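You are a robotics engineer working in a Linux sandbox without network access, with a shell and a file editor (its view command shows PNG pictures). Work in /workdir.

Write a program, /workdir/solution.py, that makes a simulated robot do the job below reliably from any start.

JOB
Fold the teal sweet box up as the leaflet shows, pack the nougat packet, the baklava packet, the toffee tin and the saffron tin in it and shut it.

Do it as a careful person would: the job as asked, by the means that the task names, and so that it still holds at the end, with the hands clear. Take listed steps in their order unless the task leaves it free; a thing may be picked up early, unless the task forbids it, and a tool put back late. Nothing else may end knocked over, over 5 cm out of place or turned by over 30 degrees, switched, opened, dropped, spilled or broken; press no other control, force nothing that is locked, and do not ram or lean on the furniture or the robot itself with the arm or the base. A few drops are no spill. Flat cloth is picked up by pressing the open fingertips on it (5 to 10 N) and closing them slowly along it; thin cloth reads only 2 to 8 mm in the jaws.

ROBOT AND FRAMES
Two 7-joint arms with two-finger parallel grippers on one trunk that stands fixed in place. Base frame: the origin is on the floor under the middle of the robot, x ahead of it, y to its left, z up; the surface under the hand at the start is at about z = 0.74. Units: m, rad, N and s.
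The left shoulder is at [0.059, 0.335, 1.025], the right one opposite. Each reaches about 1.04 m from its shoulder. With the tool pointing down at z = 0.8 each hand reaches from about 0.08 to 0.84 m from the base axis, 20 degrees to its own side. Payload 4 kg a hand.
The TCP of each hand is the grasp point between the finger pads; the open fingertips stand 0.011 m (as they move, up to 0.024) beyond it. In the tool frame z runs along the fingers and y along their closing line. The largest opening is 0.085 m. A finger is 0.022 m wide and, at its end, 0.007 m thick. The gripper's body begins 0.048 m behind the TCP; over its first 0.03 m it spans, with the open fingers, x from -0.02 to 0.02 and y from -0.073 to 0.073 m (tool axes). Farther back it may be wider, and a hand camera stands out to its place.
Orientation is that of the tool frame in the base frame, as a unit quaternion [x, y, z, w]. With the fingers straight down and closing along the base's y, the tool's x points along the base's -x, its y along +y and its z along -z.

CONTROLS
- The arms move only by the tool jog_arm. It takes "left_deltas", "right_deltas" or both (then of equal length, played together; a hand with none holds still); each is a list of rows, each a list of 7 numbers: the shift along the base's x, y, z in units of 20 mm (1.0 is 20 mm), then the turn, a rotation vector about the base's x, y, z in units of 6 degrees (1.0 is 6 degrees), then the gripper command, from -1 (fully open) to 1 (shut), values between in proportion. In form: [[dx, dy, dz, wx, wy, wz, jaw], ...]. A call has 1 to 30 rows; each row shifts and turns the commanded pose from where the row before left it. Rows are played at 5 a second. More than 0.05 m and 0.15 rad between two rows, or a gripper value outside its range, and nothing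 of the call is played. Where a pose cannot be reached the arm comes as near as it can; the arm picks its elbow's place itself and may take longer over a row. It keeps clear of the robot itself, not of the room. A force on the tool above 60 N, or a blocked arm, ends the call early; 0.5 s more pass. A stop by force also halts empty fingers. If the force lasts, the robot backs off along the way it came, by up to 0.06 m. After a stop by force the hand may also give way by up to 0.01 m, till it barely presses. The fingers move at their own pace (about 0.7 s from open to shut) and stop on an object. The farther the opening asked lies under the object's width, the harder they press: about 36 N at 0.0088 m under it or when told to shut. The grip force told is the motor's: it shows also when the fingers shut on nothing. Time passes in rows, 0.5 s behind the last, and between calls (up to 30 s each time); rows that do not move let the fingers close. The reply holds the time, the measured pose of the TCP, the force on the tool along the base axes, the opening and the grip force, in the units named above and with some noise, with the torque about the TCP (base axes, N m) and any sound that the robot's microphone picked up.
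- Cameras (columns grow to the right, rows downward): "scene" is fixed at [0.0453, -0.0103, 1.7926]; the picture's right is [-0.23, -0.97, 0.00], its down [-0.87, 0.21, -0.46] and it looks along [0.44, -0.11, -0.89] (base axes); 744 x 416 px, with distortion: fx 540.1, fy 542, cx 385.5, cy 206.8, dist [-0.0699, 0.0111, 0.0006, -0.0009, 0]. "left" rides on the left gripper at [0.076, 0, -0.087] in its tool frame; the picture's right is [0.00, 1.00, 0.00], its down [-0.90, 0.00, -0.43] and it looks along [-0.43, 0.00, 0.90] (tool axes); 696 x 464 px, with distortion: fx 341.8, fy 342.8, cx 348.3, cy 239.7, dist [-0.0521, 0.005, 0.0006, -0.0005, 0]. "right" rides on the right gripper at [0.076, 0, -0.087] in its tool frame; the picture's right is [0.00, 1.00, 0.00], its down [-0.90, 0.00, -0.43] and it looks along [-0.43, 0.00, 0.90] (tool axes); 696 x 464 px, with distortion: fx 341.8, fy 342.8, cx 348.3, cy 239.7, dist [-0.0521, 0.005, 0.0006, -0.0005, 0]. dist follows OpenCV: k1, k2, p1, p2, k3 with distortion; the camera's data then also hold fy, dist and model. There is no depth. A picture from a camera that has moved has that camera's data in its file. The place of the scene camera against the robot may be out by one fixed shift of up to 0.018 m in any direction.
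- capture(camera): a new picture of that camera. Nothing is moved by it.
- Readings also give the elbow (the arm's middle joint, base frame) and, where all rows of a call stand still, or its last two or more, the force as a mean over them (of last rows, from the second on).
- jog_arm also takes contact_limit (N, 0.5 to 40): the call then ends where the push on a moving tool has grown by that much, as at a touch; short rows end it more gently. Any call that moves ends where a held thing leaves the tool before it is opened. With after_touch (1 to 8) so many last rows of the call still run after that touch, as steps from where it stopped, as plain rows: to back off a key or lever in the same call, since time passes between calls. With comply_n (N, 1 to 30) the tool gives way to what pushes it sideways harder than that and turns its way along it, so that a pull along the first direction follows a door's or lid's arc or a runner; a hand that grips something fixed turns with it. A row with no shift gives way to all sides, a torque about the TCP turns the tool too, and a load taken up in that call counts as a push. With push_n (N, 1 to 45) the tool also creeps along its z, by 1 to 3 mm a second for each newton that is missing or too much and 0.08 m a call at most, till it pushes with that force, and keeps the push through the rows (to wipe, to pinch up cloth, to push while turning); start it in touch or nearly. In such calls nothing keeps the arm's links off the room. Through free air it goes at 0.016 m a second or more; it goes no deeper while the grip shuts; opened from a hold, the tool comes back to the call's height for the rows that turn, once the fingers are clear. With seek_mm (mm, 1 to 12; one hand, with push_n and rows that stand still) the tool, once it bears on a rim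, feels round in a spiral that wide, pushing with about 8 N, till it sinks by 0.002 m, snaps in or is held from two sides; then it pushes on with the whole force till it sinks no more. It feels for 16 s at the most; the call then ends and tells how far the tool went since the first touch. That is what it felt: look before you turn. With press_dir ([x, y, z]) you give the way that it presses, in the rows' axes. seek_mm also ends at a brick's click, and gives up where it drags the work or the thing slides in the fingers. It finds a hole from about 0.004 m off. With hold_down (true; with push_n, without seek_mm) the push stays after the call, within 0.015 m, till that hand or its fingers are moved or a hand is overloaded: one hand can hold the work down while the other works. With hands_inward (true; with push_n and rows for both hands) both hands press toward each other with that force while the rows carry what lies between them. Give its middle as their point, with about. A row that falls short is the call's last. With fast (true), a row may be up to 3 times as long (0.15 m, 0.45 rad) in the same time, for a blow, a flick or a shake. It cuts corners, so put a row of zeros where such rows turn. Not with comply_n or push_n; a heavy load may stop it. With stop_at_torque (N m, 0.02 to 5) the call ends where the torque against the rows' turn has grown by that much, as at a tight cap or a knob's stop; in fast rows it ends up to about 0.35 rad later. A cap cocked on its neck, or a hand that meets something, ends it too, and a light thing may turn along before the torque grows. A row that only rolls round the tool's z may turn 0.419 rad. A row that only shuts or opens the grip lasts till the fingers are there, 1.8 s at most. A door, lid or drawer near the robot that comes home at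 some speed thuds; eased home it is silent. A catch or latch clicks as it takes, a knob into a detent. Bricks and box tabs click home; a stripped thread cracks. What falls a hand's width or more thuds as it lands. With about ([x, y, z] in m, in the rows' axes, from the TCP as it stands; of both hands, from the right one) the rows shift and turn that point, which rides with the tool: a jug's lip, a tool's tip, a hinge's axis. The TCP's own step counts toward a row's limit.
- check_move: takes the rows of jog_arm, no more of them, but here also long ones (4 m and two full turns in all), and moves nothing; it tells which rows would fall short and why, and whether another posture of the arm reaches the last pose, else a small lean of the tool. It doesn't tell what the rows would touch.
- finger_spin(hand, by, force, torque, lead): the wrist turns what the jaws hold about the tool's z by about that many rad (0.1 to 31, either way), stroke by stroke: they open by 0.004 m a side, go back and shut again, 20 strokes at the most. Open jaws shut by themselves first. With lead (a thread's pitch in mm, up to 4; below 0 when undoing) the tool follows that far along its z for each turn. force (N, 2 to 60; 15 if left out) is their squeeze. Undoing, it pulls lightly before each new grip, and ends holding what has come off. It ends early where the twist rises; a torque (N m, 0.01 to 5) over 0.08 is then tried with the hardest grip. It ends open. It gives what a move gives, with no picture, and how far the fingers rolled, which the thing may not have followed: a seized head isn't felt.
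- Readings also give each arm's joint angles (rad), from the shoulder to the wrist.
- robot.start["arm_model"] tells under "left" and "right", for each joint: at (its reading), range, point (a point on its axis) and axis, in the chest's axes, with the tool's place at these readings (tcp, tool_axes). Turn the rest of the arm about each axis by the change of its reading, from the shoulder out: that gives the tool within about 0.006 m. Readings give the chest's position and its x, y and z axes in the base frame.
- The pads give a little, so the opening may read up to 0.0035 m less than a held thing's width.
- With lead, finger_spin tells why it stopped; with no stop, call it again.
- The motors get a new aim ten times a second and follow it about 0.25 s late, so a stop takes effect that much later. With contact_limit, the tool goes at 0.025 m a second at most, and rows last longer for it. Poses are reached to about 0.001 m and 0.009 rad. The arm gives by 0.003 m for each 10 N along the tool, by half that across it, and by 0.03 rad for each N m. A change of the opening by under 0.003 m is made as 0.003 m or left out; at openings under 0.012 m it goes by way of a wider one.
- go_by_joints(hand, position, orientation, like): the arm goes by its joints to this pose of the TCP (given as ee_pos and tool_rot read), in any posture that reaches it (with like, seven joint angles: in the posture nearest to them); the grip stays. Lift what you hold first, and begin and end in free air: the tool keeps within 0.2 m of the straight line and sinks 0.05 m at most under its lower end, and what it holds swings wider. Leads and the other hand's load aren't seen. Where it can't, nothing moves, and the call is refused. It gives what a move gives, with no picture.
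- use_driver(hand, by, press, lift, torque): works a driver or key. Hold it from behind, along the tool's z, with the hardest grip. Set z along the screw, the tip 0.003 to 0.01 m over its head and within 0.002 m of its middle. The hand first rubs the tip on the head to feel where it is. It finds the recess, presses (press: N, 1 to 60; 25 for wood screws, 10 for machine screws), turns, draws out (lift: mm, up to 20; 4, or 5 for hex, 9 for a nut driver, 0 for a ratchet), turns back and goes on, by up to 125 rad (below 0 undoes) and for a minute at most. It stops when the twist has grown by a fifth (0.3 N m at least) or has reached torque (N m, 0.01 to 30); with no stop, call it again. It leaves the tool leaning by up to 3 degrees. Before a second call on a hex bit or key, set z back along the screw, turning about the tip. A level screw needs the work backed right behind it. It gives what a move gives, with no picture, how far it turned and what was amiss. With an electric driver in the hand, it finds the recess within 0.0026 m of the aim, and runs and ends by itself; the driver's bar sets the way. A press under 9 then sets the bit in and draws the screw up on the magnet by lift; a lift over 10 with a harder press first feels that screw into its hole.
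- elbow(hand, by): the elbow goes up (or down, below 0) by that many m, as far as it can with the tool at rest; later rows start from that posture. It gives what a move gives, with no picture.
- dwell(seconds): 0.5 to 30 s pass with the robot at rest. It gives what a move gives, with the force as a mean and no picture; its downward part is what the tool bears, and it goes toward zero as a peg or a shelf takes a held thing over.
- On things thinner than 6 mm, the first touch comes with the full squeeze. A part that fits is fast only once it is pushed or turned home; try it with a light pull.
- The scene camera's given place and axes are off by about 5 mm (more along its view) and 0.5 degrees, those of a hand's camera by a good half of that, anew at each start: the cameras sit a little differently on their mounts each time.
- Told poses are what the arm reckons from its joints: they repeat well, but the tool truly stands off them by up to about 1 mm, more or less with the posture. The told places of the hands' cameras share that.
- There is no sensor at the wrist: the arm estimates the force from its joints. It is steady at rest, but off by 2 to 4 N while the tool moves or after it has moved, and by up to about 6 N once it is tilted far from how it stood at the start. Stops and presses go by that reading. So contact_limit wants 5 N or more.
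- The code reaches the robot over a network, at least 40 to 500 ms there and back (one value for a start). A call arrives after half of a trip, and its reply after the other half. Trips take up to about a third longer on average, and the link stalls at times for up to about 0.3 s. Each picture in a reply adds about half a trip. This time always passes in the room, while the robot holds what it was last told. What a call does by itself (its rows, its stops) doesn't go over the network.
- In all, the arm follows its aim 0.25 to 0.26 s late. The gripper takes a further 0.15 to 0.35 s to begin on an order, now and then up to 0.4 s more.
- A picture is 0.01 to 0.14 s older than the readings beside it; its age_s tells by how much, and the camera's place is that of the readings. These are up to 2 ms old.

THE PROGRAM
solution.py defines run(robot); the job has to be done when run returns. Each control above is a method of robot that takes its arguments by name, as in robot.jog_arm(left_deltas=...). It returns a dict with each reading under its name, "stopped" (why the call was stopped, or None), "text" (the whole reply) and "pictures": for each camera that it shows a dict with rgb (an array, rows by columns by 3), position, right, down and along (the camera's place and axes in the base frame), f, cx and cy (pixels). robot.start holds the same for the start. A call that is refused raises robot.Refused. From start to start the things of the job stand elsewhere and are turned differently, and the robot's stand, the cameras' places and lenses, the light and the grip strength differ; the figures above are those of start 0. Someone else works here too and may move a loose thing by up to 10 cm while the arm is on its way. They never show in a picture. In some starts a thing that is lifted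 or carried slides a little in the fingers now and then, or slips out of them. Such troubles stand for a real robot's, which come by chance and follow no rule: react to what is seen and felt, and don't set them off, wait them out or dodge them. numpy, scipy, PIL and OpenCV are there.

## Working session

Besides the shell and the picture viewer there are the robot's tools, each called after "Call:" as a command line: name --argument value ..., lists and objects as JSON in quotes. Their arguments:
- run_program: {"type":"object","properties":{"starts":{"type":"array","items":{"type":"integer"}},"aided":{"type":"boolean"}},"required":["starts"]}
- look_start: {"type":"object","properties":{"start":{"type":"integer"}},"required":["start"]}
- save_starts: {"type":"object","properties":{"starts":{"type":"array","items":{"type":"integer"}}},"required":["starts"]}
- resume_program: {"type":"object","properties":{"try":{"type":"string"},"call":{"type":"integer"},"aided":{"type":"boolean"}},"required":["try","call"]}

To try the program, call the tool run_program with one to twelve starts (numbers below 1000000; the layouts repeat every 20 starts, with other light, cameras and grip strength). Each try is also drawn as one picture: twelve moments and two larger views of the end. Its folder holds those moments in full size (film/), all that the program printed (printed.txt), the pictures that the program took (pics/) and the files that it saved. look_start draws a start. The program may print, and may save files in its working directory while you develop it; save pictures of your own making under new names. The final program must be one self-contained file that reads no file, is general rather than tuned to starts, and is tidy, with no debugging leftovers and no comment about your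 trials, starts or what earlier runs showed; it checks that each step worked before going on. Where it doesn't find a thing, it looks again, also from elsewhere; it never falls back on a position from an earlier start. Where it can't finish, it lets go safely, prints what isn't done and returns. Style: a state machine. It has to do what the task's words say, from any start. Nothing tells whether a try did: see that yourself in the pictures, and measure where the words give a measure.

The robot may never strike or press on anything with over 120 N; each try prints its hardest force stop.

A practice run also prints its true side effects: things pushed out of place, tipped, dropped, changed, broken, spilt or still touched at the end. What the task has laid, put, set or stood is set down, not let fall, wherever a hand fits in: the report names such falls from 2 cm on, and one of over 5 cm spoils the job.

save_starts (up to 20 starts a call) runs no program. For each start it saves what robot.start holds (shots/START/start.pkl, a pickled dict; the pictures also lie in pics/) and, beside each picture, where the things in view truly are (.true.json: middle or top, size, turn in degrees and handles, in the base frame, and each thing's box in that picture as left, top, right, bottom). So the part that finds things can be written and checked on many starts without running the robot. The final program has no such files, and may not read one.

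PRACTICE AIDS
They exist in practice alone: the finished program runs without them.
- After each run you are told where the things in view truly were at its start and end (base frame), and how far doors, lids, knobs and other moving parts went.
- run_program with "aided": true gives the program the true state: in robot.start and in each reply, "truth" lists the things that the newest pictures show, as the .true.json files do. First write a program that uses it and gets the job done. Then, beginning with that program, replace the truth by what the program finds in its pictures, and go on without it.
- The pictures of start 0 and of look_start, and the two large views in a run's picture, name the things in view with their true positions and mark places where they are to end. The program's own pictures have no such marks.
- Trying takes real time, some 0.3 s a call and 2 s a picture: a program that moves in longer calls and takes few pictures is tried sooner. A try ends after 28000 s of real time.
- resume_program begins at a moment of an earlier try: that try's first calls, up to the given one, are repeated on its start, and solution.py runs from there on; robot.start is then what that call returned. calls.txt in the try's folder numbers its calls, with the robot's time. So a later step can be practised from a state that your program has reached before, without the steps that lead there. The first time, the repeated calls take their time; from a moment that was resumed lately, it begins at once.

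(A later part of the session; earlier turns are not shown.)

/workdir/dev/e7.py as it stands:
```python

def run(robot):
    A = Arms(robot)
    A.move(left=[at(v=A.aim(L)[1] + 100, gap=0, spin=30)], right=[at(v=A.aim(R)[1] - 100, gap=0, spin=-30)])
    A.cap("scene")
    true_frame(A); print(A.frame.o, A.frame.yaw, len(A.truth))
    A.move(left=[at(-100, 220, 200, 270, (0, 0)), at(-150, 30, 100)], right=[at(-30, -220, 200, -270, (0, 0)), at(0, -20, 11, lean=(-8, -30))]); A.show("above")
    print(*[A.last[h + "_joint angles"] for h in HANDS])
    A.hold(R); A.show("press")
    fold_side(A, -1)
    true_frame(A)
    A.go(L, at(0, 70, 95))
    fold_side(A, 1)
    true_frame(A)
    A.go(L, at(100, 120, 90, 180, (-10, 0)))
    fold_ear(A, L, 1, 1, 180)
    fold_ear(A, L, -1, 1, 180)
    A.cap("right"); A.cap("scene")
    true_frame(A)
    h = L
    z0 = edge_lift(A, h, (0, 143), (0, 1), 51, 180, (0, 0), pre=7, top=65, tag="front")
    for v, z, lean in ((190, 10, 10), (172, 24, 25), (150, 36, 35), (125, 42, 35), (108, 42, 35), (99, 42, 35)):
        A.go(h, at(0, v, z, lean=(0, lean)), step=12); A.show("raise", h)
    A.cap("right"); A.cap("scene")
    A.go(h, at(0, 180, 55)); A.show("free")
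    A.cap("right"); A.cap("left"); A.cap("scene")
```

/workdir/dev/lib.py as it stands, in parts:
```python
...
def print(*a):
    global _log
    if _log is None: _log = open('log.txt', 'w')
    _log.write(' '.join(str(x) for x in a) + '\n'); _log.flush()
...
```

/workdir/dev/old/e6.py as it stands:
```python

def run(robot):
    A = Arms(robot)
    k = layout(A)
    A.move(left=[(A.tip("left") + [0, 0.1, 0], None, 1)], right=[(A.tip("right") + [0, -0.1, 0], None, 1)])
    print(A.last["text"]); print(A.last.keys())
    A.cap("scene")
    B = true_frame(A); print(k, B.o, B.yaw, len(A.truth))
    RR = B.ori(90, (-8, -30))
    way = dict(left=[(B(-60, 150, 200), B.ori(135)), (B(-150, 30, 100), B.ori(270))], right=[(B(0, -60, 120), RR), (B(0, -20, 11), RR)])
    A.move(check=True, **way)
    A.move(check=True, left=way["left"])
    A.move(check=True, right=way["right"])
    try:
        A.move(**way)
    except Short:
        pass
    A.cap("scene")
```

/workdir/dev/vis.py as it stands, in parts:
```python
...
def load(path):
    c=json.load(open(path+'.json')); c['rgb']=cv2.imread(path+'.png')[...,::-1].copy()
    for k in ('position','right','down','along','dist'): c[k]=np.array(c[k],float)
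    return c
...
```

```bash
cd /workdir/dev; cat e9.py; cat e8.py; cat mk.sh logs.sh fake.py; ls /workdir/runs
```

```text
def run(robot):
    A = Arms(robot)
    k = layout(A)
    true_frame(A)
    H = hold_pose(A, R, 0, -20, -1)
    A.move(left=[at(-60, 220, 200, 270, (0, 0), 0)], right=[at(30, -220, 200, -270, (H[4], -10), 0)], fast=True)
    A.cap("scene")
    A.move(left=[at(-155, 45, 90)], right=[H])
    A.press(R, (-11 + 0.2 * H[4], -3), 4); A.show(f"press {H[4]}", R)
    fold_side(A, -1)
    A.go(L, at(0, 70, 95))
    fold_side(A, 1)
    true_frame(A)
    A.go(L, at(120, 125, 90, 180), fast=True)
    fold_ear(A, L, 1, 1, 180)
    fold_ear(A, L, -1, 1, 180)
    A.cap("scene")
    true_frame(A)
    front(A, *{0: (50, 0), 7: (50, 1), 4: (46, 1), 9: (46, 0)}[k])
    A.let_go(R)
    A.cap(L); A.cap("scene"); A.show("end")

def run(robot):
    A = Arms(robot)
    k = layout(A)
    if k in (3, 5):
        A.cap("scene"); true_frame(A)
        A.move(left=[at(-30, 30, 220, 270, (0, 10), 0), at(0, -195, 70, lean=(-8, 30)), at(w=11)], right=[at(-100, -330, 220, -270, (0, 0), 0), at(-150, -300, 150), at(-150, -265, 100)]); A.show("above")
        A.cap("scene")
        A.press(L, (-1.5, 5), 4); A.show("press")
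        fold_flap(A, R, (-92, -265), (-1, 0), 40, -270, "near wing")
        A.go(R, at(0, -310, 90))
        fold_flap(A, R, (92, -265), (1, 0), 40, -270, "far wing")
        A.cap("scene"); true_frame(A)
        fold_flap(A, R, (0, -312.7), (0, -1), 39.3, -180, "flap")
        A.let_go(L)
        A.cap(R); A.cap("scene"); A.show("end")
        return
    true_frame(A)
    A.move(left=[at(-100, 220, 200, 270, (0, 0), 0), at(-150, 45, 100)], right=[at(-30, -220, 200, -270, (0, -10), 0), at(0, -20, 11, lean=(-8, -30))]); A.show("above")
    A.cap("scene")
    A.press(R, (-3, -5), 4); A.show("press")
    fold_side(A, -1)
    A.go(L, at(0, 70, 95))
    fold_side(A, 1)
    true_frame(A)
    A.brace(R, (0, 0))
    fold_ear(A, L, 1, 1, 180)
    fold_ear(A, L, -1, 1, 180)
    A.cap("scene")
    true_frame(A)
    front(A, *{0: (105, 48, 38), 7: (125, 55, 38), 2: (143, 60, 44)}[k])
    A.let_go(R)
    A.cap(L); A.cap("scene"); A.show("end")
#!/bin/bash
cd /workdir/dev; cat lib.py "$@" > /workdir/solution.py
#!/bin/bash
cd /workdir; date; n=$(ls runs | sed 's/_.*//' | sort -n | tail -1); n=${1:-$n}
for d in runs/${n}_*; do echo "== $d"; cat $d/log.txt; done
"""Dry run of solution.py on a contact-free stand-in: checks row limits, counts time."""
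import sys, pickle, json, numpy as np, os, importlib.util
from scipy.spatial.transform import Rotation as Rot
class Fake:
    class Refused(Exception): pass
    def __init__(s, k):
        s.start = pickle.load(open(f'/workdir/shots/{k}/start.pkl', 'rb'))
        tr = {}
        for c in ('scene', 'left', 'right'):
            j = json.load(open(f'/workdir/shots/{k}/pics/000_{c}.true.json'))
            for t in (j if isinstance(j, list) else j.get('things', j.get('truth'))): tr[t['name']] = t
        s.start['truth'] = list(tr.values())
        s.r = dict(s.start); s.r['clock'] = 0.0; s.r['text'] = ''; s.calls = 0
    def jog_arm(s, left_deltas=None, right_deltas=None, **kw):
        r = dict(s.r); n = 0; s.calls += 1
        for h, rows in (('left', left_deltas), ('right', right_deltas)):
            if rows is None: continue
            n = len(rows); assert 1 <= n <= 30
            p = np.array(r[h + '_ee_pos']); q = Rot.from_quat(r[h + '_tool_rot'])
            for w in rows:
                w = np.array(w); assert np.isfinite(w).all(), w
                m = 3 if kw.get('fast') else 1
                assert np.linalg.norm(w[:3]) * .02 <= .05 * m and np.radians(np.linalg.norm(w[3:6]) * 6) <= .15 * m and abs(w[6]) <= 1, w
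                p = p + w[:3] * .02; q = Rot.from_rotvec(np.radians(w[3:6] * 6)) * q
            r[h + '_ee_pos'] = list(p); r[h + '_tool_rot'] = list(q.as_quat()); r[h + '_finger_gap'] = (1 - w[6]) * .0425
        r['clock'] = round(r['clock'] + n * .2 + .65, 1); r['stopped'] = None; s.r = r
        return r
    def capture(s, camera): s.r = dict(s.r, clock=round(s.r['clock'] + .2, 1)); return dict(s.r, pictures=s.start['pictures'])
os.chdir('/workdir/tmp')
for k in sys.argv[1:]:
    sp = importlib.util.spec_from_file_location('sol', '/workdir/solution.py'); m = importlib.util.module_from_spec(sp); sp.loader.exec_module(m)
    f = Fake(int(k)); m.run(f); print(k, 'ok', f.r['clock'], f.calls)
002_start0
003_start0
003_start15
003_start2
004_start0
004_start15
004_start17
004_start2
005_start0
005_start15
005_start17
006_start0
006_start7
007_start0
008_start0
008_start7
009_start0
009_start2
009_start3
009_start5
009_start7
010_start0
010_start2
010_start7
011_start0
011_start4
011_start7
011_start9
```

```bash
cd /workdir; dev/logs.sh 011; dev/logs.sh 010; ls runs/011_start7/pics; head -c 2500 runs/011_start0/joints.txt
```

```text
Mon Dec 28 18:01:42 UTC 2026
== runs/011_start0
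   NOTE left hand out of reach, approached as far as the arm can: row 6 (row 6: the arm would meet the other arm; short by 0.009 m and 0.0 rad)
SHORT t7 l -139,77,110 d0,0,0 F1,0,1 r 4,-48,37 d0,0,0 F1,0,-2  
[1.583, 1.243, 1.84, 1.927, -1.164, 1.691, -1.126] [0.791, 1.091, 1.061, 1.541, -1.23, 1.566, -1.058]
== runs/011_start4
   NOTE left hand out of reach, approached as far as the arm can: row 7 (row 7: the arm would meet the other arm; short by 0.014 m and 0.0 rad)
SHORT t10 l -150,55,96 d0,0,0 F0,2,0 r 0,-20,10 d0,0,0 F-1,-3,-1  
[1.529, 0.48, 1.037, 2.169, -0.588, 0.805, -1.677] [0.981, 1.129, 1.035, 1.595, -1.363, 1.506, -1.134]
== runs/011_start7
press -10.0 t11 r -1,-19,7 d0,0,0 F11,3,32  
side-1 lean[4 -0] z0 -0.2 z -0.3 give 5.0 t16 l -150,45,0 d-5,0,0 F-8,1,1  
 19 t17 l -148,45,13 d-8,0,-4 F-12,0,-3 rs=16 
 released t19 l -166,46,29 d0,1,0 F-2,0,-1 rs=9 
 second t21 l -153,45,12 d-17,0,-2 F-27,3,9 rs=22 
 over t23 l -81,45,24 d-4,0,-1 F-7,-1,3 rbe=-2 rfe=-2 rs=136 
side1 lean[-14 -0] z0 0.5 z 0.7 give 4.7 t34 l 150,45,1 d5,0,0 F10,-2,0 rs=69 
 19 t35 l 148,45,11 d9,0,3 F18,-2,-1 ls=14 
 released t37 l 166,45,28 d0,0,-1 F0,0,0 ls=10 
 second t39 l 147,45,26 d10,0,11 F16,0,7 ls=43 
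 over t41 l 81,45,28 d4,0,2 F5,-1,2 ls=135 
ear11 t49 l 67,61,14 d1,0,0 F-1,1,1 ls=66 lfe=140 
ear-11 t56 l -66,60,13 d0,0,0 F1,1,0 rfe=140 rs=64 ls=64 lfe=70 
front lean[-0 -4] z0 -0.4 z -0.4 give 3.7 t66 l -1,198,0 d-1,4,0 F-1,4,2 rfe=70 
 19 t68 l -1,196,15 d0,7,-1 F1,8,2 iw=4 wt=5 fw=4 
 released t70 l -2,215,43 d-2,0,-1 F0,0,-1 wt=8 fw=0 
 raise t75 l 1,103,45 d1,-1,15 F-3,4,20 iw=8 rfe=86 wt=14 fw=83 lfe=86 
 raise t78 l -1,161,7 d-1,1,0 F0,1,0 rfe=70 wt=11 fw=40 lfe=70 
 raise t79 l -1,116,24 d-1,0,0 F1,1,-2 rfe=74 fw=61 lfe=74 
 open t82 l 0,128,53 d0,0,1 F1,2,2 g50.0 rfe=79 wt=13 fw=69 lfe=79 
 bite50 t84 l -1,87,58 d-1,-1,0 F1,3,0 g50.0 rfe=103 wt=15 fw=95 lfe=103 
 bite30 t85 l 0,77,52 d0,0,3 F-1,2,5 g50.0 iw=18 rfe=124 wt=27 fw=102 lfe=124 
 bite12 t87 l 0,69,45 d0,-3,5 F-1,0,7 g47.9 iw=21 rfe=148 wt=44 fw=109 lfe=148 
 bite0 t88 l 0,69,32 d0,-5,5 F0,-3,6 g40.9 rfe=167 wt=80 lfe=167 
 bite0 t90 l 0,74,22 d0,-6,7 F-2,-4,8 g27.3 iw=17 rfe=170 wt=114 fw=104 lfe=170 
 bite0 t92 l 0,84,24 d0,-3,14 F-5,3,20 g19.9 iw=4 rfe=166 wt=142 fw=90 lfe=166 
 7 42.8 t93 l 0,85,23 d0,-4,13 F-5,1,18 g19.2 fw=88 
free t96 l -1,88,91 d-1,0,1 F-1,0,1 g30.1 iw=8 rfe=97 wt=80 fw=60 lfe=97 
end t97 l 0,88,90 d0,0,0 F-1,0,1 g30.1 r -8,-20,49 d0,0,0 F-1,0,1  
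== runs/011_start9
press 1.0 t11 r 0,-20,7 d0,0,0 F10,2,32  
side-1 lean[4 -0] z0 -0.3 z -0.3 give 4.9 t16 l -150,45,0 d-5,0,0 F-7,0,1  
 19 t18 l -147,46,14 d-8,1,-2 F-9,-2,-3 rs=17 
 released t20 l -166,46,28 d0,1,0 F0,-1,0 rs=9 
 second t22 l -152,45,14 d-15,0,0 F-21,-3,7 rs=26 
 over t24 l -81,46,23 d-5,1,-1 F-7,0,0 rs=135 
side1 lean[-4 -0] z0 -0.4 z 0.9 give 4.7 t36 l 150,46,1 d5,1,1 F11,1,-1 rs=69 ls=2 
 19 t38 l 147,46,13 d9,1,3 F17,0,-1 ls=15 
 released t40 l 165,46,29 d-1,1,0 F1,-1,0 ls=10 
 second t42 l 148,47,21 d12,2,7 F19,2,5 ls=38 
 over t44 l 79,46,26 d3,1,2 F6,1,1 ls=135 
ear11 t54 l 65,62,14 d-1,2,1 F0,-1,0 ls=63 lfe=136 
ear-11 t64 l -67,62,13 d-1,1,0 F2,2,-1 rfe=140 lfe=70 
front lean[-0 -4] z0 -0.1 z -0.2 give 3.4 t75 l -2,198,0 d-2,3,0 F2,6,-1 rfe=71 rs=65 
 19 t77 l -1,196,15 d-1,7,0 F1,9,0 iw=5 wt=6 fw=4 
 released t80 l -1,214,44 d-1,0,0 F1,-1,0 iw=9 fw=0 
 raise t85 l 0,106,46 d0,2,1 F1,4,2 iw=12 wt=13 fw=80 rfe=84 lfe=84 
 raise t87 l -1,160,6 d-1,0,-1 F0,1,-1 wt=10 fw=38 rfe=71 lfe=70 
 raise t89 l -2,116,24 d-2,0,0 F0,1,-3 fw=60 rfe=74 lfe=74 
 open t92 l -2,128,52 d-2,0,0 F2,1,0 g45.8 fw=68 rfe=78 lfe=78 
 bite50 t94 l -2,89,56 d-2,0,-1 F2,3,-1 g46.5 iw=14 wt=13 fw=94 rfe=101 lfe=101 
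 bite30 t96 l -2,78,50 d-2,0,1 F0,1,5 g46.5 iw=24 wt=25 fw=102 rfe=124 lfe=124 
 bite12 t99 l -2,71,43 d-2,-3,3 F1,0,9 g44.4 iw=28 wt=44 fw=108 rfe=153 lfe=152 
 bite0 t102 l -2,72,29 d-2,-2,2 F2,0,5 g40.9 iw=25 wt=83 fw=110 rfe=170 rs=61 ls=61 lfe=170 
 bite0 t103 l -1,72,24 d-1,-9,8 F0,-7,18 g28.7 iw=19 wt=106 fw=108 
 bite0 t106 l -1,79,25 d-1,-7,15 F-4,-5,31 g21.7 iw=4 wt=134 fw=97 rfe=168 lfe=168 
 7 30.7 t107 l -1,82,25 d-1,-7,15 F-5,-4,32 g19.9 iw=1 wt=140 fw=94 
free t111 l -3,88,90 d-3,-1,0 F2,0,-1 g30.1 iw=11 wt=79 fw=62 rfe=103 lfe=103 
end t113 l -2,88,89 d-2,-1,-1 F0,0,0 g30.1 r -6,-22,52 d0,0,0 F-1,-1,-1  
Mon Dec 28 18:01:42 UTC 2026
== runs/010_start0
   NOTE left hand out of reach, approached as far as the arm can: row 7 (row 7: the arm would meet the other arm; short by 0.027 m and 0.0 rad)
SHORT t11 l -147,67,104 d0,0,0 F2,-1,2 r 0,-21,9 d0,0,0 F-1,-1,-2  
[1.108, 0.471, 0.454, 1.916, -0.274, 0.815, -2.047] [1.185, 1.183, 1.342, 1.981, -1.653, 1.346, -0.796]
== runs/010_start2
press t10 r 0,-20,6 d0,0,0 F4,1,33  
   NOTE the right upper arm leant on something, up to 23 N
   NOTE the left forearm leant on something, up to 25 N
   NOTE the left forearm leant on something, up to 5 N
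side-1 lean[8 -0] z0 0.3 z 0.3 give 4.9 t16 l -150,46,0 d-5,1,-1 F-6,2,0  
 25 t18 l -139,45,22 d-1,0,-1 F1,1,-2  
   NOTE the right upper arm leant on something, up to 33 N / hardest press of base, trunk or arm so far: 32 N
   NOTE the left forearm leant on something, up to 35 N / hardest press of base, trunk or arm so far: 34 N
   NOTE the left forearm leant on something, up to 9 N / hardest press of base, trunk or arm so far: 34 N
side-1 lean[4 -0] z0 -0.0 z 0.5 give 5.0 t24 l -150,46,0 d-5,1,-1 F-5,2,0  
   NOTE hardest press of base, trunk or arm so far: 34 N
 25 t26 l -139,45,23 d-1,0,0 F0,0,-1  
   NOTE hardest press of base, trunk or arm so far: 34 N
   NOTE hardest press of base, trunk or arm so far: 34 N
   NOTE hardest press of base, trunk or arm so far: 34 N
   NOTE hardest press of base, trunk or arm so far: 34 N
side-1 lean[0 -0] z0 -0.5 z -0.4 give 5.0 t33 l -150,46,0 d-5,1,-1 F-8,0,-1  
   NOTE hardest press of base, trunk or arm so far: 34 N
 25 t35 l -139,46,22 d-1,1,0 F-1,0,-1  
   NOTE hardest press of base, trunk or arm so far: 34 N
   NOTE hardest press of base, trunk or arm so far: 34 N
 released t38 l -167,46,34 d0,1,0 F0,0,0  
   NOTE the left forearm leant on something, up to 13 N / hardest press of base, trunk or arm so far: 34 N
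 over t42 l -76,46,23 d0,1,-2 F0,0,0  
   NOTE hardest press of base, trunk or arm so far: 34 N
   NOTE hardest press of base, trunk or arm so far: 34 N
   NOTE hardest press of base, trunk or arm so far: 34 N
   NOTE hardest press of base, trunk or arm so far: 34 N
   NOTE hardest press of base, trunk or arm so far: 34 N
side1 lean[-8 -0] z0 0.0 z 0.1 give 4.4 t53 l 150,45,0 d4,0,1 F8,-2,-1  
   NOTE hardest press of base, trunk or arm so far: 34 N
 25 t55 l 145,45,20 d7,0,3 F14,-2,0 ls=24 
   NOTE hardest press of base, trunk or arm so far: 34 N
 released t57 l 166,45,34 d-1,0,-1 F0,0,0 ls=18 
   NOTE hardest press of base, trunk or arm so far: 34 N
 over t60 l 80,46,27 d4,1,2 F5,1,2 ls=135 
   NOTE hardest press of base, trunk or arm so far: 34 N
   NOTE hardest press of base, trunk or arm so far: 34 N
   NOTE hardest press of base, trunk or arm so far: 34 N
   NOTE hardest press of base, trunk or arm so far: 34 N
ear11 t69 l 66,61,13 d0,0,0 F0,0,0 lfe=140 ls=67 
   NOTE hardest press of base, trunk or arm so far: 34 N
   NOTE hardest press of base, trunk or arm so far: 34 N
   NOTE hardest press of base, trunk or arm so far: 34 N
ear-11 t77 l -67,60,12 d-1,0,-2 F0,1,0 lfe=71 
   NOTE hardest press of base, trunk or arm so far: 34 N
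   NOTE hardest press of base, trunk or arm so far: 34 N
   NOTE hardest press of base, trunk or arm so far: 34 N
   NOTE hardest press of base, trunk or arm so far: 34 N
front lean[-0 -8] z0 0.2 z 0.3 give 3.8 t89 l -1,199,0 d-1,4,0 F1,3,0  
   NOTE hardest press of base, trunk or arm so far: 34 N
 25 t91 l 0,195,21 d0,8,-1 F0,10,-1 wt=7 iw=7 fw=5 
   NOTE hardest press of base, trunk or arm so far: 34 N
 released t93 l -1,216,45 d-1,1,-1 F0,0,1 wt=14 iw=2 fw=1 
   NOTE hardest press of base, trunk or arm so far: 34 N
   NOTE hardest press of base, trunk or arm so far: 34 N
 raise t96 l 0,173,24 d0,1,0 F-1,2,0 wt=32 iw=12 fw=10 
   NOTE hardest press of base, trunk or arm so far: 34 N
 raise t98 l 1,114,45 d1,4,3 F-2,7,6 wt=94 iw=10 fw=41 lfe=90 
   NOTE hardest press of base, trunk or arm so far: 34 N
 raise t101 l -1,162,7 d-1,0,0 F1,0,1 wt=47 iw=5 fw=17 lfe=71 
   NOTE hardest press of base, trunk or arm so far: 34 N
 raise t102 l 0,142,7 d0,4,0 F0,5,2 wt=52 fw=21 
   NOTE hardest press of base, trunk or arm so far: 34 N
 raise t104 l 0,113,25 d0,1,-1 F0,2,-3 wt=47 fw=64 lfe=77 
   NOTE hardest press of base, trunk or arm so far: 34 N
 open t105 l 0,113,36 d0,2,0 F0,1,0 g44.0 fw=76 lfe=86 
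   NOTE hardest press of base, trunk or arm so far: 34 N
 in t108 l 0,76,47 d0,1,0 F-1,2,2 g44.8 fw=96 lfe=117 ls=68 
   NOTE hardest press of base, trunk or arm so far: 34 N
 26 t110 l 0,70,44 d0,0,5 F-2,0,11 g48.0 wt=59 fw=99 lfe=132 ls=73 
   NOTE hardest press of base, trunk or arm so far: 34 N
 0 t113 l 0,71,31 d0,2,3 F0,2,3 g50.4 wt=69 iw=7 fw=96 lfe=137 ls=79 
   NOTE hardest press of base, trunk or arm so far: 34 N
 18 t117 l 0,81,15 d0,-2,3 F1,-1,6 g57.2 wt=74 iw=9 fw=88 lfe=126 
   NOTE hardest press of base, trunk or arm so far: 34 N
 12 t119 l 0,85,12 d0,-2,3 F1,-2,5 g63.6 wt=76 fw=86 
   NOTE hardest press of base, trunk or arm so far: 34 N
 7 2.7 t120 l 0,87,12 d0,-2,3 F0,-1,6 g64.8  
   NOTE hardest press of base, trunk or arm so far: 34 N
free t128 l -1,89,89 d-1,0,-1 F0,0,0 g33.5 wt=48 iw=5 fw=56 lfe=78 ls=70 
   NOTE hardest press of base, trunk or arm so far: 34 N
end t130 l 0,89,90 d0,1,0 F1,-1,-1 g30.4 r -6,-22,53 d0,0,0 F-1,-1,-3  
== runs/010_start7
press t12 r 1,-21,6 d0,0,0 F1,1,33  
side-1 lean[4 -0] z0 -0.2 z -0.1 give 4.9 t17 l -150,45,0 d-5,0,-1 F-7,0,0  
 25 t18 l -145,45,19 d-8,0,-3 F-10,0,0 rs=23 
 released t21 l -167,45,34 d0,0,-1 F0,-1,1 rs=4 
 over t24 l -76,45,23 d0,0,-1 F1,0,0  box2,-1,0,0
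side1 lean[-14 -0] z0 0.2 z 2.2 give 6.9 t33 l 152,46,2 d7,1,3 F12,-1,0 ls=2 box3,-1,0,0
 25 t34 l 147,47,21 d7,2,4 F13,0,1 ls=26 box2,0,0,0
 released t36 l 169,46,34 d-1,1,-1 F0,0,0 ls=18 box2,0,0,0
 over t39 l 81,46,29 d5,1,3 F6,0,2 ls=136 lbe=-2 lfe=-2 box2,0,0,0
ear11 t47 l 66,61,14 d0,0,0 F-2,2,0 ls=67 lfe=139 
ear-11 t55 l -66,61,14 d0,1,0 F0,1,0 ls=64 lfe=70 
front lean[-0 -4] z0 -0.4 z -0.4 give 3.7 t64 l -1,198,0 d-1,4,0 F-2,4,2  
 25 t66 l 0,195,20 d0,8,-1 F-1,9,1 iw=6 wt=6 fw=6 
 released t68 l -1,215,44 d-1,0,0 F0,0,0 iw=1 wt=14 fw=0 
 raise t70 l 0,174,24 d0,2,0 F1,2,1 iw=11 wt=33 fw=10 
 raise t72 l 1,116,45 d1,6,3 F-2,8,8 wt=87 fw=44 lfe=85 
 raise t75 l 0,162,6 d0,0,-1 F1,0,2 iw=4 wt=42 fw=18 lfe=70 
 raise t76 l 0,141,7 d0,3,1 F1,5,1 wt=52 fw=22 
 raise t77 l 0,113,25 d0,1,-1 F-1,3,-3 wt=42 fw=65 ls=63 lfe=76 
 open t78 l 0,112,36 d0,1,0 F1,3,1 g38.1 fw=77 lfe=86 
 in t80 l 0,78,45 d0,1,1 F2,3,2 g38.8 fw=99 ls=66 lfe=120 
 26 t82 l 0,71,43 d0,-3,6 F-1,0,7 g40.3 wt=54 fw=102 ls=68 lfe=134 
 0 t84 l 1,71,35 d1,-1,5 F-2,1,7 g41.3 wt=60 fw=100 ls=71 lfe=138 
 18 t86 l 2,77,31 d2,-6,19 F-4,-2,25 g30.1 wt=62 fw=102 lfe=145 
 12 t87 l 2,77,30 d2,-10,21 F-5,-6,28 g30.1 wt=64 
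 7 25.4 t89 STOP in row 3 (left hand): the held thing left the tool;  l 2,79,31 d0,0,0 F-2,1,3 g30.4 iw=5 fw=100 lfe=142 
free t91 l 3,79,89 d1,0,-1 F-1,0,0 g29.7 wt=45 fw=65 ls=68 lfe=84 
end t93 l 4,79,88 d1,0,-2 F-1,0,0 g29.7 r -9,-22,48 d0,0,0 F-1,0,0  
000_left.json
000_left.png
000_right.json
000_right.png
000_scene.json
000_scene.png
002_scene.json
002_scene.png
039_scene.json
039_scene.png
055_left.json
055_left.png
058_left.json
058_left.png
061_left.json
061_left.png
064_left.json
064_left.png
068_left.json
068_left.png
071_left.json
071_left.png
072_scene.json
072_scene.png
[4.6, [[1.166, 1.161, 2.021, 1.789, -1.047, 1.874, -0.742], [0.226, -0.0211, 1.1869], [-60.5, 219.6, 199.4, -89.7, -0.1, -0.2, 0.0]], [[0.639, 0.962, 1.395, 1.304, -0.932, 1.915, -0.991], [0.346, -0.131, 1.2611], [29.7, -220.6, 199.7, 89.7, 16.1, -10.0, 0.0]], {'teal sweet box': [0.493, -0.027, 0.745], 'nougat packet': [0.588, 0.276, 0.754], 'teal sweet box inside': None, 'baklava packet': [0.361, -0.489, 0.753], 'toffee tin': [0.412, 0.365, 0.749], 'saffron tin': [0.612, -0.437, 0.753], 'teal sweet box inner wall': 0.0, 'teal sweet box wall top': -0.0, 'teal sweet box front wall': -0.0, 'teal sweet box right front ear': -0.0, 'teal sweet box lid': 0.0, 'teal sweet box back wall': -0.0, 'teal sweet box left lid wing': 0.0, 'teal sweet box right lid wing': 0.0, 'teal sweet box lid flap': 0.0, 'teal sweet box left back ear': 0.0}]
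[6.8, [[1.583, 1.243, 1.84, 1.927, -1.164, 1.691, -1.126], [0.0681, -0.0701, 1.1552], [-138.7, 76.8, 109.8, 269.9, -0.1, -0.2, 0.0]], [[0.791, 1.091, 1.061, 1.541, -1.23, 1.566, -1.058], [0.33, -0.069, 1.214], [4.0, -47.9, 36.6, -269.9, 15.9, -21.8, 0.0]], {'teal sweet box': [0.493, -0.027, 0.745], 'nougat packet': [0.588, 0.276, 0.754], 'teal sweet box inside': None, 'baklava packet': [0.361, -0.489, 0.753], 'toffee tin': [0.412, 0.365, 0.749], 'saffron tin': [0.612, -0.437, 0.753], 'teal sweet box wall top': -0.0, 'teal sweet box front wall': -0.0, 'teal sweet box right front ear': -0.0, 'teal sweet box lid': 0.0, 'teal sweet box back wall': -0.0, 'teal sweet box left back ear': 0.0, 'grey work mat': [0.491, -0.087, 0.742], 'teal sweet box left side': 0.0, 'teal sweet box right side': 0.0, 'teal sweet box right back ear': 0.0}]
```

View /workdir/start0/pics/000_scene.png

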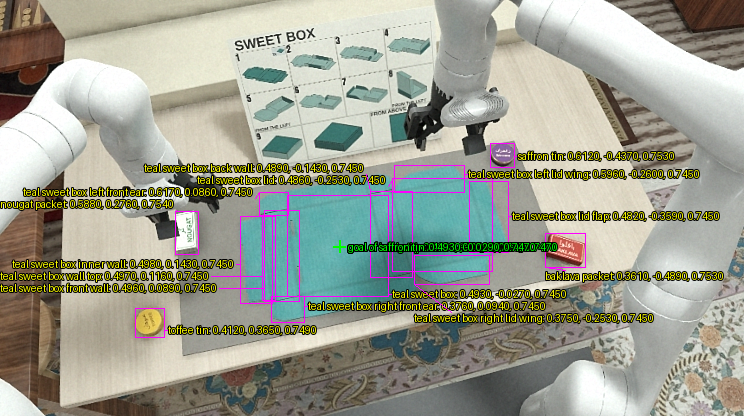

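```bash
cd /workdir; python3 -c "
from PIL import Image
ims=[Image.open(f'runs/011_start7/pics/{n}_left.png') for n in ('055','058','061','064','068','071')]
W=Image.new('RGB',(696*2,464*3))
for i,m in enumerate(ims): W.paste(m,((i%2)*696,(i//2)*464))
W.save('tmp/m.png')"
```

```text
(no output)
```

View /workdir/tmp/m.png

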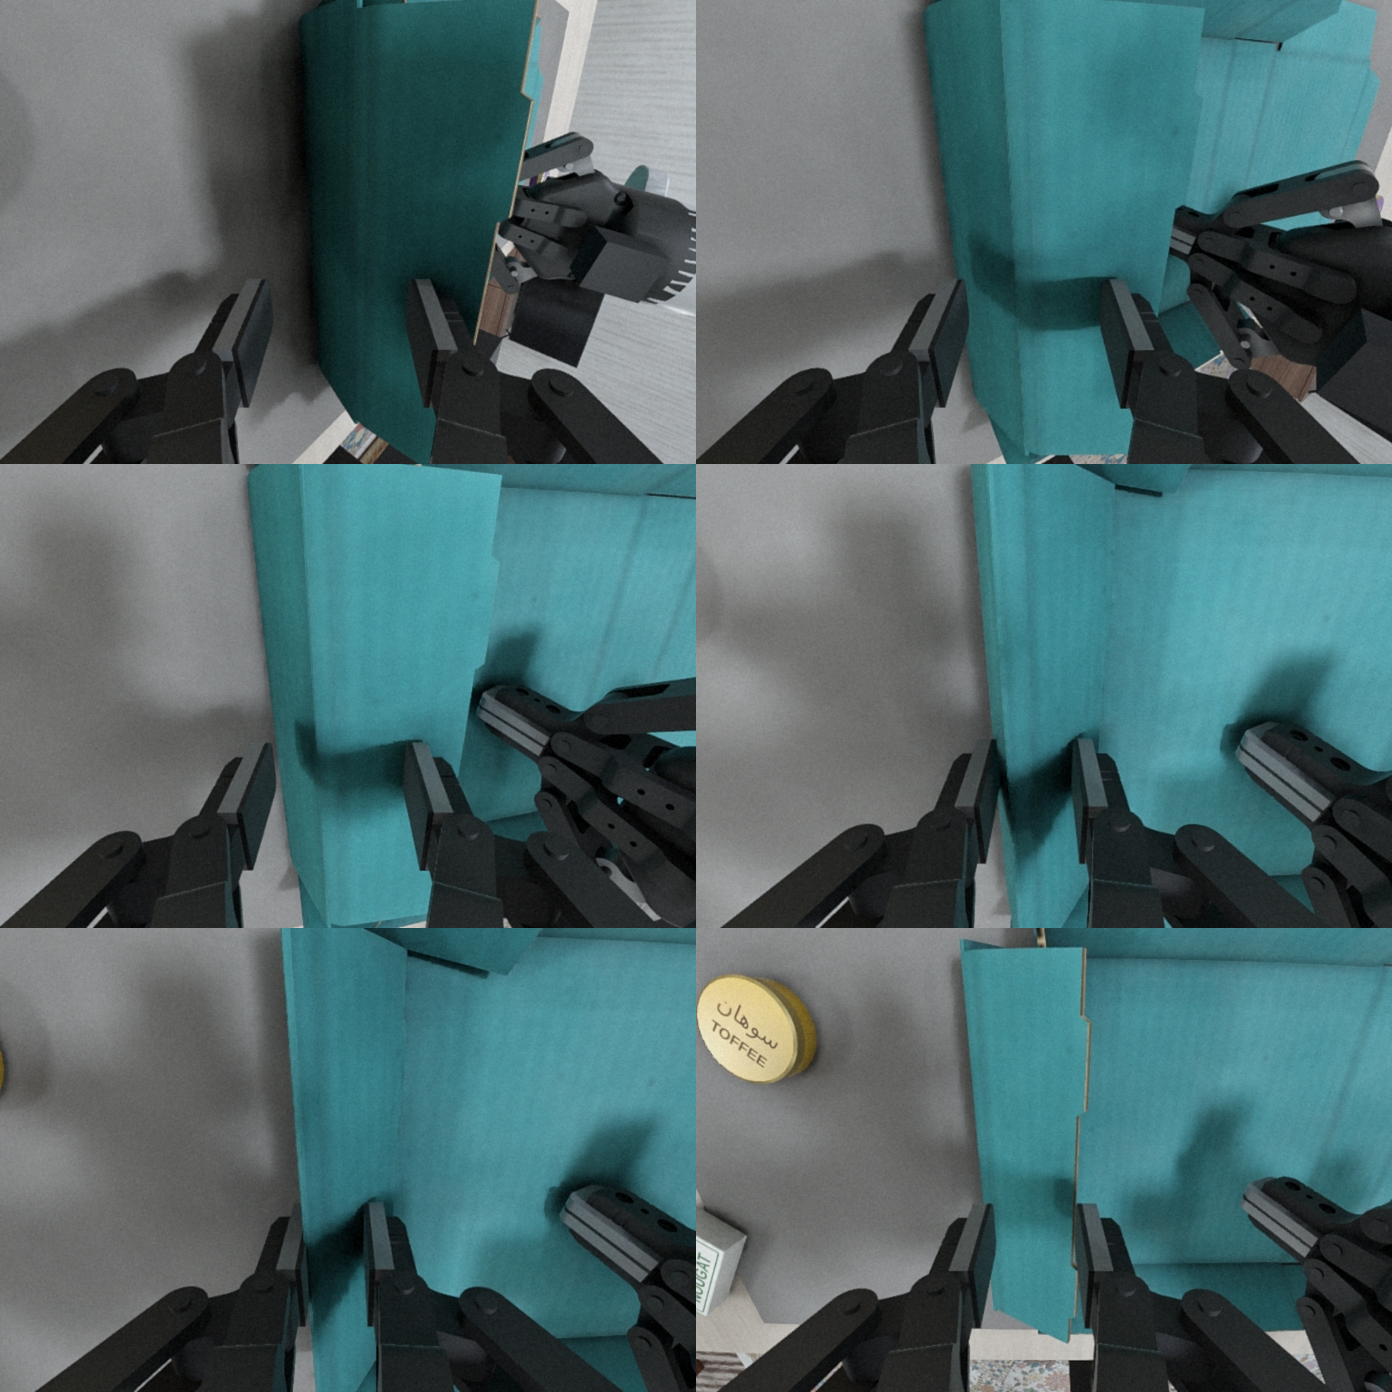

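```bash
cd /workdir; python3 -c "
import json
j=json.load(open('shots/0/pics/000_scene.true.json'))
j=j if isinstance(j,list) else j.get('things',j.get('truth'))
for t in j:
    if 'side' in t['name'] or t['name'].endswith('box') or 'front' in t['name'] or 'wall' in t['name']: print(t)
"; grep -h "rs=1\|ls=1" runs/00[3-9]*/log.txt runs/00[3-9]*/printed.txt 2>/dev/null | cut -c1-200 | sort -u | head -40
```

```text
{'name': 'teal sweet box', 'centre': [0.493, -0.027, 0.745], 'size': [0.193, 0.183, 0.003], 'yaw': 178.0, 'tilt': 0, 'foot_top_z': [0.744, 0.747], 'box': [287, 195, 388, 296]}
{'name': 'teal sweet box inside', 'top': [0.493, -0.029, 0.747], 'size': [0.166, 0.146], 'yaw': 178.0}
{'name': 'teal sweet box inner wall', 'centre': [0.498, 0.143, 0.745], 'handles': [[0.498, 0.158, 0.745]], 'moves': 'turns', 'axis': [1.0, -0.03, 0.0], 'pivot': [0.497, 0.119, 0.745], 'now': 0.0, 'shut_open': [90.0, 0.0], 'box': [240, 216, 272, 303]}
{'name': 'teal sweet box wall top', 'centre': [0.497, 0.116, 0.745], 'moves': 'turns', 'axis': [1.0, -0.03, 0.0], 'pivot': [0.497, 0.112, 0.745], 'now': -0.0, 'shut_open': [90.0, 0.0], 'box': [262, 216, 275, 300]}
{'name': 'teal sweet box front wall', 'centre': [0.496, 0.089, 0.745], 'moves': 'turns', 'axis': [1.0, -0.03, 0.0], 'pivot': [0.495, 0.064, 0.745], 'now': -0.0, 'shut_open': [90.0, 0.0], 'box': [264, 210, 299, 301]}
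{'name': 'teal sweet box left front ear', 'centre': [0.617, 0.086, 0.745], 'handles': [[0.608, 0.11, 0.745]], 'moves': 'turns', 'axis': [1.0, -0.03, 0.0], 'pivot': [0.617, 0.057, 0.745], 'now': -0.0, 'shut_open': [90.0, 0.0], 'box': [259, 192, 288, 215]}
{'name': 'teal sweet box right front ear', 'centre': [0.376, 0.094, 0.745], 'handles': [[0.381, 0.117, 0.745]], 'moves': 'turns', 'axis': [1.0, -0.03, 0.0], 'pivot': [0.374, 0.065, 0.745], 'now': -0.0, 'shut_open': [90.0, 0.0], 'box': [271, 296, 304, 322]}
{'name': 'teal sweet box back wall', 'centre': [0.489, -0.143, 0.745], 'moves': 'turns', 'axis': [-1.0, 0.03, 0.0], 'pivot': [0.49, -0.119, 0.745], 'now': -0.0, 'shut_open': [90.0, 0.0], 'box': [370, 191, 412, 277]}
  ear t46.5  |l [82.9 125.4 15.4] F[27 17 2] | rbe=2 wt=6 fw=-9 bw=2 ls=103 lbe=-1 lfe=38 [-0 0 4] y1 tilt2
arc12 t41.1  |l [7.5 20.1 6.3] F[2.2 -1.8 4.9] |r [-144.3 -9.4 2.8] F[0.1 2.8 0.9] | rs=1 [34.5 -3 1] 178.0 0
arc12 t55.4  |l [-21.8 21.1 6.3] F[3.3 -1.8 4] |r [-146.1 -9.6 -2] F[-13.2 1.5 -8.3] | rs=1 [37.6 -1.5 1] 177.0 0
arc12 t70.1 STOP in row 2 (right hand): the arm was blocked (hand on something outside);  |l [-51.1 19.1 6.7] F[1.4 -0.1 3.1] |r [-172.9 -11.7 -2.8] F[-2.1 -0.2 1.6] | rs=1 [10.5 -0.4 1] 177.0 0
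arc15 t14.2  |l [0.8 29.2 4.4] F[-3.7 5.9 19.9] |r [-147.7 -25 7.4] F[-5.9 0.1 -0.5] | rs=10 [0.9 -0.1 1] 178.0 0
arc15 t14.8  |l [0.7 29.5 4.8] F[-3.4 2 20] |r [-150.8 -25.4 10.2] F[-0.1 0.3 -2.6] | rs=1 [0.3 0 1] 178.0 0
arc16 t23.6  |l [11.2 19.5 4.7] F[-8.9 7.8 39] |r [-128.2 -10.7 11.2] F[-5.5 -0.1 -4.9] | rs=10 [0.6 -1 1] 180.0 0
arc16 t28.6  |l [13.2 19.8 6.5] F[3.3 -0.2 3.4] |r [-144.7 -9.8 6.6] F[-0.2 -1.1 -2.2] | rs=1 [7.5 -1.1 1] 179.0 0
arc16 t38.7  |l [11.4 19.5 4.8] F[-6.7 6.6 38.1] |r [-127.3 -8.6 10.5] F[-11 -1.3 -2.2] | rs=10 [1.7 -0.4 1] 180.0 0
arc16 t42.2  |l [7.4 20.1 6.1] F[2.6 -1.3 4.5] |r [-139.9 -10.2 7] F[0.4 -1.3 -4.3] | rs=1 [34.5 -3 1] 178.0 0
arc16 t56.4  |l [-22 21.1 6.1] F[2.9 -1.3 4.4] |r [-135.8 -9.8 5.9] F[0 0.9 -2.2] | rs=1 [37.6 -1.5 1] 177.0 0
arc16 t74.2 STOP in row 15 (right hand): the arm was blocked (hand on something outside); |l [-51.2 19.1 7] F[0.4 -0.7 2.6] |r [-172.3 -14.3 -0.7] F[-0.4 0.1 -3.1] | rs=1 [10.8 -2.4 1] 177.0 0
arc21 t25.0  |l [11.3 19.5 4.7] F[-8.7 7.6 38.9] |r [-127.1 -11 14.6] F[-7 -0.3 -5.3] | rs=14 [1.6 -1 1] 180.0 0
arc21 t26.8  |l [12.1 19.1 4.9] F[0.2 7.4 38] |r [-144.9 -8.3 9.7] F[-13.6 0.4 1] | rs=12 [2.6 -0.5 1] 178.0 0
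arc21 t29.6  |l [13.2 19.8 6.5] F[3.3 -0.2 3.4] |r [-143.5 -10.1 10.5] F[0 -0.2 -3.8] | rs=1 [7.5 -1.1 1] 179.0 0
arc21 t40.0  |l [11.7 19.4 4.8] F[-6.4 6.4 38] |r [-126.1 -8.8 14.3] F[-10.7 -0.8 -1.9] | rs=14 [1.7 -0.4 1] 180.0 0
arc21 t43.2  |l [7.4 20.1 6.2] F[2.5 -1.3 4.5] |r [-139.3 -9.8 10] F[-0.6 -0.6 -2.3] | rs=1 [34.5 -3 1] 178.0 0
arc21 t57.5  |l [-22 21.1 6.1] F[2.8 -1.4 4.4] |r [-134.9 -10.2 10.1] F[-0.3 0.1 -2.7] | rs=1 [37.6 -1.5 1] 177.0 0
arc21 t78.1  |l [-50.7 18.9 7] F[1.9 -2 1] |r [-128.9 -9.4 13.8] F[-1.3 -1.1 -2.8] | rs=1 [11.9 -3.2 1] 178.0 0
arc27 t27.8  |l [12.2 19.1 4.9] F[0.4 7.2 37.8] |r [-143.3 -8.5 14.4] F[-14.6 1.9 1.4] | rs=18 [2.6 -0.5 1] 178.0 0
arc27 t30.6  |l [13.2 19.8 6.5] F[3.2 -0.2 3.5] |r [-141.4 -10.6 15.2] F[-0.4 -0.3 -2.5] | rs=1 [7.5 -1.1 1] 179.0 0
arc27 t44.2  |l [7.3 20.1 6.1] F[2.5 -1.3 4.5] |r [-137 -9.3 14.7] F[0.8 -1.1 -2.4] | rs=1 [34.5 -3 1] 178.0 0
arc27 t58.5  |l [-22 21.2 6.1] F[2.8 -1.4 4.3] |r [-133.3 -10.2 14.6] F[-0.9 -1.7 -2.3] | rs=1 [37.6 -1.5 1] 177.0 0
arc27 t79.1  |l [-50.7 18.9 7] F[2 -2 1] |r [-126.6 -9.3 17.8] F[-1.7 -1.4 -2.1] | rs=1 [11.9 -3.2 1] 178.0 0
arc30 t16.1  |l [0.7 29.5 4.8] F[-3.4 2 20.1] |r [-146 -25.6 20.7] F[-0.6 0.5 -3.2] | rs=1 [0.3 0 1] 178.0 0
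arc35 t31.9  |l [13.2 19.8 6.5] F[3.3 -0.3 3.5] |r [-138 -9.3 20.3] F[-0.8 0.7 -2.9] | rs=1 [7.5 -1.1 1] 179.0 0
arc35 t45.5  |l [7.3 20.1 6.1] F[2.5 -1.4 4.5] |r [-133.6 -9.7 20.6] F[-0.1 -1.7 -1.5] | rs=1 [34.5 -3 1] 178.0 0
arc35 t59.8  |l [-22 21.2 6.1] F[2.7 -1.4 4.4] |r [-129.3 -10.2 20.3] F[-0.1 -0.6 -2.4] | rs=1 [37.6 -1.5 1] 177.0 0
arc35 t80.3  |l [-50.8 18.9 7] F[1.9 -2 1.1] |r [-123.2 -9.5 23.6] F[0.6 0.9 -2.7] | rs=1 [11.9 -3.2 1] 178.0 0
arc4 t39.1  |l [7.5 20.3 6.9] F[2.9 -1.1 5.6] |r [-155.5 -8.6 -3.9] F[-21.5 4.7 1.4] | rs=1 [30.4 -2.2 1] 178.0 0
arc4 t53.1  |l [-22.4 21.4 6.2] F[3.5 -2.2 4.4] |r [-152.8 -8.3 -3.6] F[-23.9 3.4 2.5] | rs=1 [30.4 -0.1 1] 177.0 0
arc4 t67.5  |l [-51 18.9 6.4] F[3.1 -1.4 3.6] |r [-172.8 -11.7 -3.1] F[-38.7 -1.9 10.9] | rs=1 [10.5 -0.4 1] 177.0 0
arc45 t17.7  |l [0.8 29.4 4.8] F[-3.3 1.8 19.9] |r [-138.9 -25.5 30.3] F[-2 -1 -2.5] | rs=1 [0.3 0 1] 178.0 0
arc45 t33.1  |l [13.2 19.8 6.5] F[3.3 -0.3 3.4] |r [-132.8 -9.8 27] F[-0.7 -0.7 -3.4] | rs=1 [7.5 -1.1 1] 179.0 0
arc45 t46.7  |l [7.3 20.1 6.1] F[2.4 -1.4 4.5] |r [-127.8 -9.8 26.9] F[-0.6 -1.3 -2] | rs=1 [34.5 -3 1] 178.0 0
arc45 t61.0  |l [-22 21.2 6.1] F[2.7 -1.3 4.4] |r [-124 -10.6 26.5] F[-2 0.1 -2] | rs=1 [37.6 -1.5 1] 177.0 0
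arc45 t81.5  |l [-50.8 18.9 7] F[1.9 -2.1 1] |r [-117.7 -9.2 30.3] F[-0.4 1.1 -2.2] | rs=1 [11.9 -3.2 1] 178.0 0
arc6 t16.2  |l [60.8  9.9  5.7] F[2.4 0.1 2.7] |r [-153.4   -0.3    4.1] F[-3.7  0.2 -2.3] | rs=1 ls=1 [0.507, 0.046, 0.747] -179.0 1
arc60 t18.9  |l [0.8 29.4 4.8] F[-3.3 1.9 20] |r [-130 -26.2 36.5] F[-0.8 -0.9 -2] | rs=1 [0.3 0 1] 178.0 0
arc8 t40.1  |l [7.7 20.1 6.5] F[2.9 -2.1 4.7] |r [-152.3 -9.7 -3.4] F[-14.9 4.1 -7.6] | rs=1 [33.5 -3.1 1] 178.0 0
```

```bash
cd /workdir; grep -HE "(rs|ls)=1[0-9][0-9]" runs/00[3-9]*/log.txt  | cut -c1-220 | head -40; grep -n -A3 -B3 "over" dev/old/e6.py dev/e7.py | head -60
```

```text
runs/005_start15/log.txt:push90 t53.4  |l [12.4 19.3 4.5] F[-5.2 5.6 39.4] |r [-87.3 -7.8 28.5] F[-3.7 0.6 -0.9] | rs=119 [2.7 -0.4 1] 180.0 0
runs/005_start15/log.txt:push110 t58.4  |l [12.9 18.9 4.7] F[-4.9 5.4 39.2] |r [-75.6 -7.9 30.2] F[-1.5 1 1.2] | rs=127 [2.7 -1.4 1] 180.0 0
runs/005_start15/log.txt:push130 t63.6  |l [13.1 18.8 4.6] F[-4.8 5.5 39.5] |r [-62.2 -8 31.6] F[-0.1 0 2.9] | rs=124 [2.7 -1.4 1] 180.0 0
runs/005_start15/log.txt:push145 t69.5  |l [13.2 18.7 4.6] F[-4.2 4.9 38.7] |r [-51.6 -7.4 30.3] F[-8.6 -0.5 0.9] | rfe=-4 rbe=-4 rs=137 [2.7 -1.4 1] 180.0 0
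runs/005_start17/log.txt:push110 t40.5  |l [12.5 18.8 4.9] F[-0.1 7 39.9] |r [-97.7 -8.9 22.5] F[-5.8 0.2 0.2] | rs=106 [2.6 -0.5 1] 178.0 0
runs/005_start17/log.txt:push130 t44.5  |l [12.5 18.7 4.9] F[0.1 6.9 39.8] |r [-85.1 -9.8 22.5] F[-6.4 -0.2 3] | rs=126 [2.6 -0.5 1] 178.0 0
runs/005_start17/log.txt:push145 t49.0  |l [12.7 18.6 4.9] F[0.4 6.6 39.3] |r [-73.2 -8.5 24.3] F[-13.6 -0.7 5.9] | rfe=-5 rs=138 rbe=-5 [2.6 -0.5 1] 178.0 0
runs/008_start0/log.txt:over t24.6  |l [-79.2 29.7 25.1] F[-3 0 3] | rs=133 [1 0 1] y-0 
runs/008_start0/log.txt:over t40.1  |l [80.2 32 26.7] F[7 -0 1] | rs=68 ls=134 [1 0 1] y-0 
runs/008_start7/log.txt:over t39.2  |l [76.1 30.1 33.2] F[-5 3 13] | ls=135 lbe=-1 lfe=-1 [1 1 1] y-0 
runs/008_start7/log.txt:  ear t46.5  |l [82.9 125.4 15.4] F[27 17 2] | rbe=2 wt=6 fw=-9 bw=2 ls=103 lbe=-1 lfe=38 [-0 0 4] y1 tilt2
runs/009_start0/log.txt:over [2.7 1.2 1.5] t43.9  |l [78.7 46.2 27.1] F[6 1 2] | ls=134 [-1 0 1] y-0 
runs/009_start2/log.txt:over [3.2 0.6 1.7] t47.7  |l [79.2 45.6 26.2] F[4 1 0] | ls=133 [-0 -0 1] y-0 
runs/009_start7/log.txt:over [-3.8 0.4 -0.4] t26.8  |l [-79.8 45.4 24.3] F[-6 1 2] | rs=134 [1 -0 1] y-0 
runs/009_start7/log.txt:over [3.1 1.3 3.4] t43.3  |l [79.1 46.3 28.7] F[7 -2 2] | rs=68 ls=135 lbe=-2 lfe=-2 [1 -0 1] y-0 
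```

```bash
cd /workdir; ls tmp | head -50; ls runs/008_start0/pics runs/009_start0/pics
```

```text
a.png
joints.txt
log.txt
m.png
m0.png
m1.png
runs/008_start0/pics:
000_left.json
000_left.png
000_right.json
000_right.png
000_scene.json
000_scene.png
002_scene.json
002_scene.png
043_right.json
043_right.png
044_scene.json
044_scene.png
059_right.json
059_right.png
060_scene.json
060_scene.png
062_right.json
062_right.png
063_left.json
063_left.png
064_scene.json
064_scene.png

runs/009_start0/pics:
000_left.json
000_left.png
000_right.json
000_right.png
000_scene.json
000_scene.png
004_scene.json
004_scene.png
041_scene.json
041_scene.png
055_left.json
055_left.png
057_left.json
057_left.png
059_left.json
059_left.png
062_left.json
062_left.png
066_left.json
066_left.png
070_left.json
070_left.png
071_scene.json
071_scene.png
```

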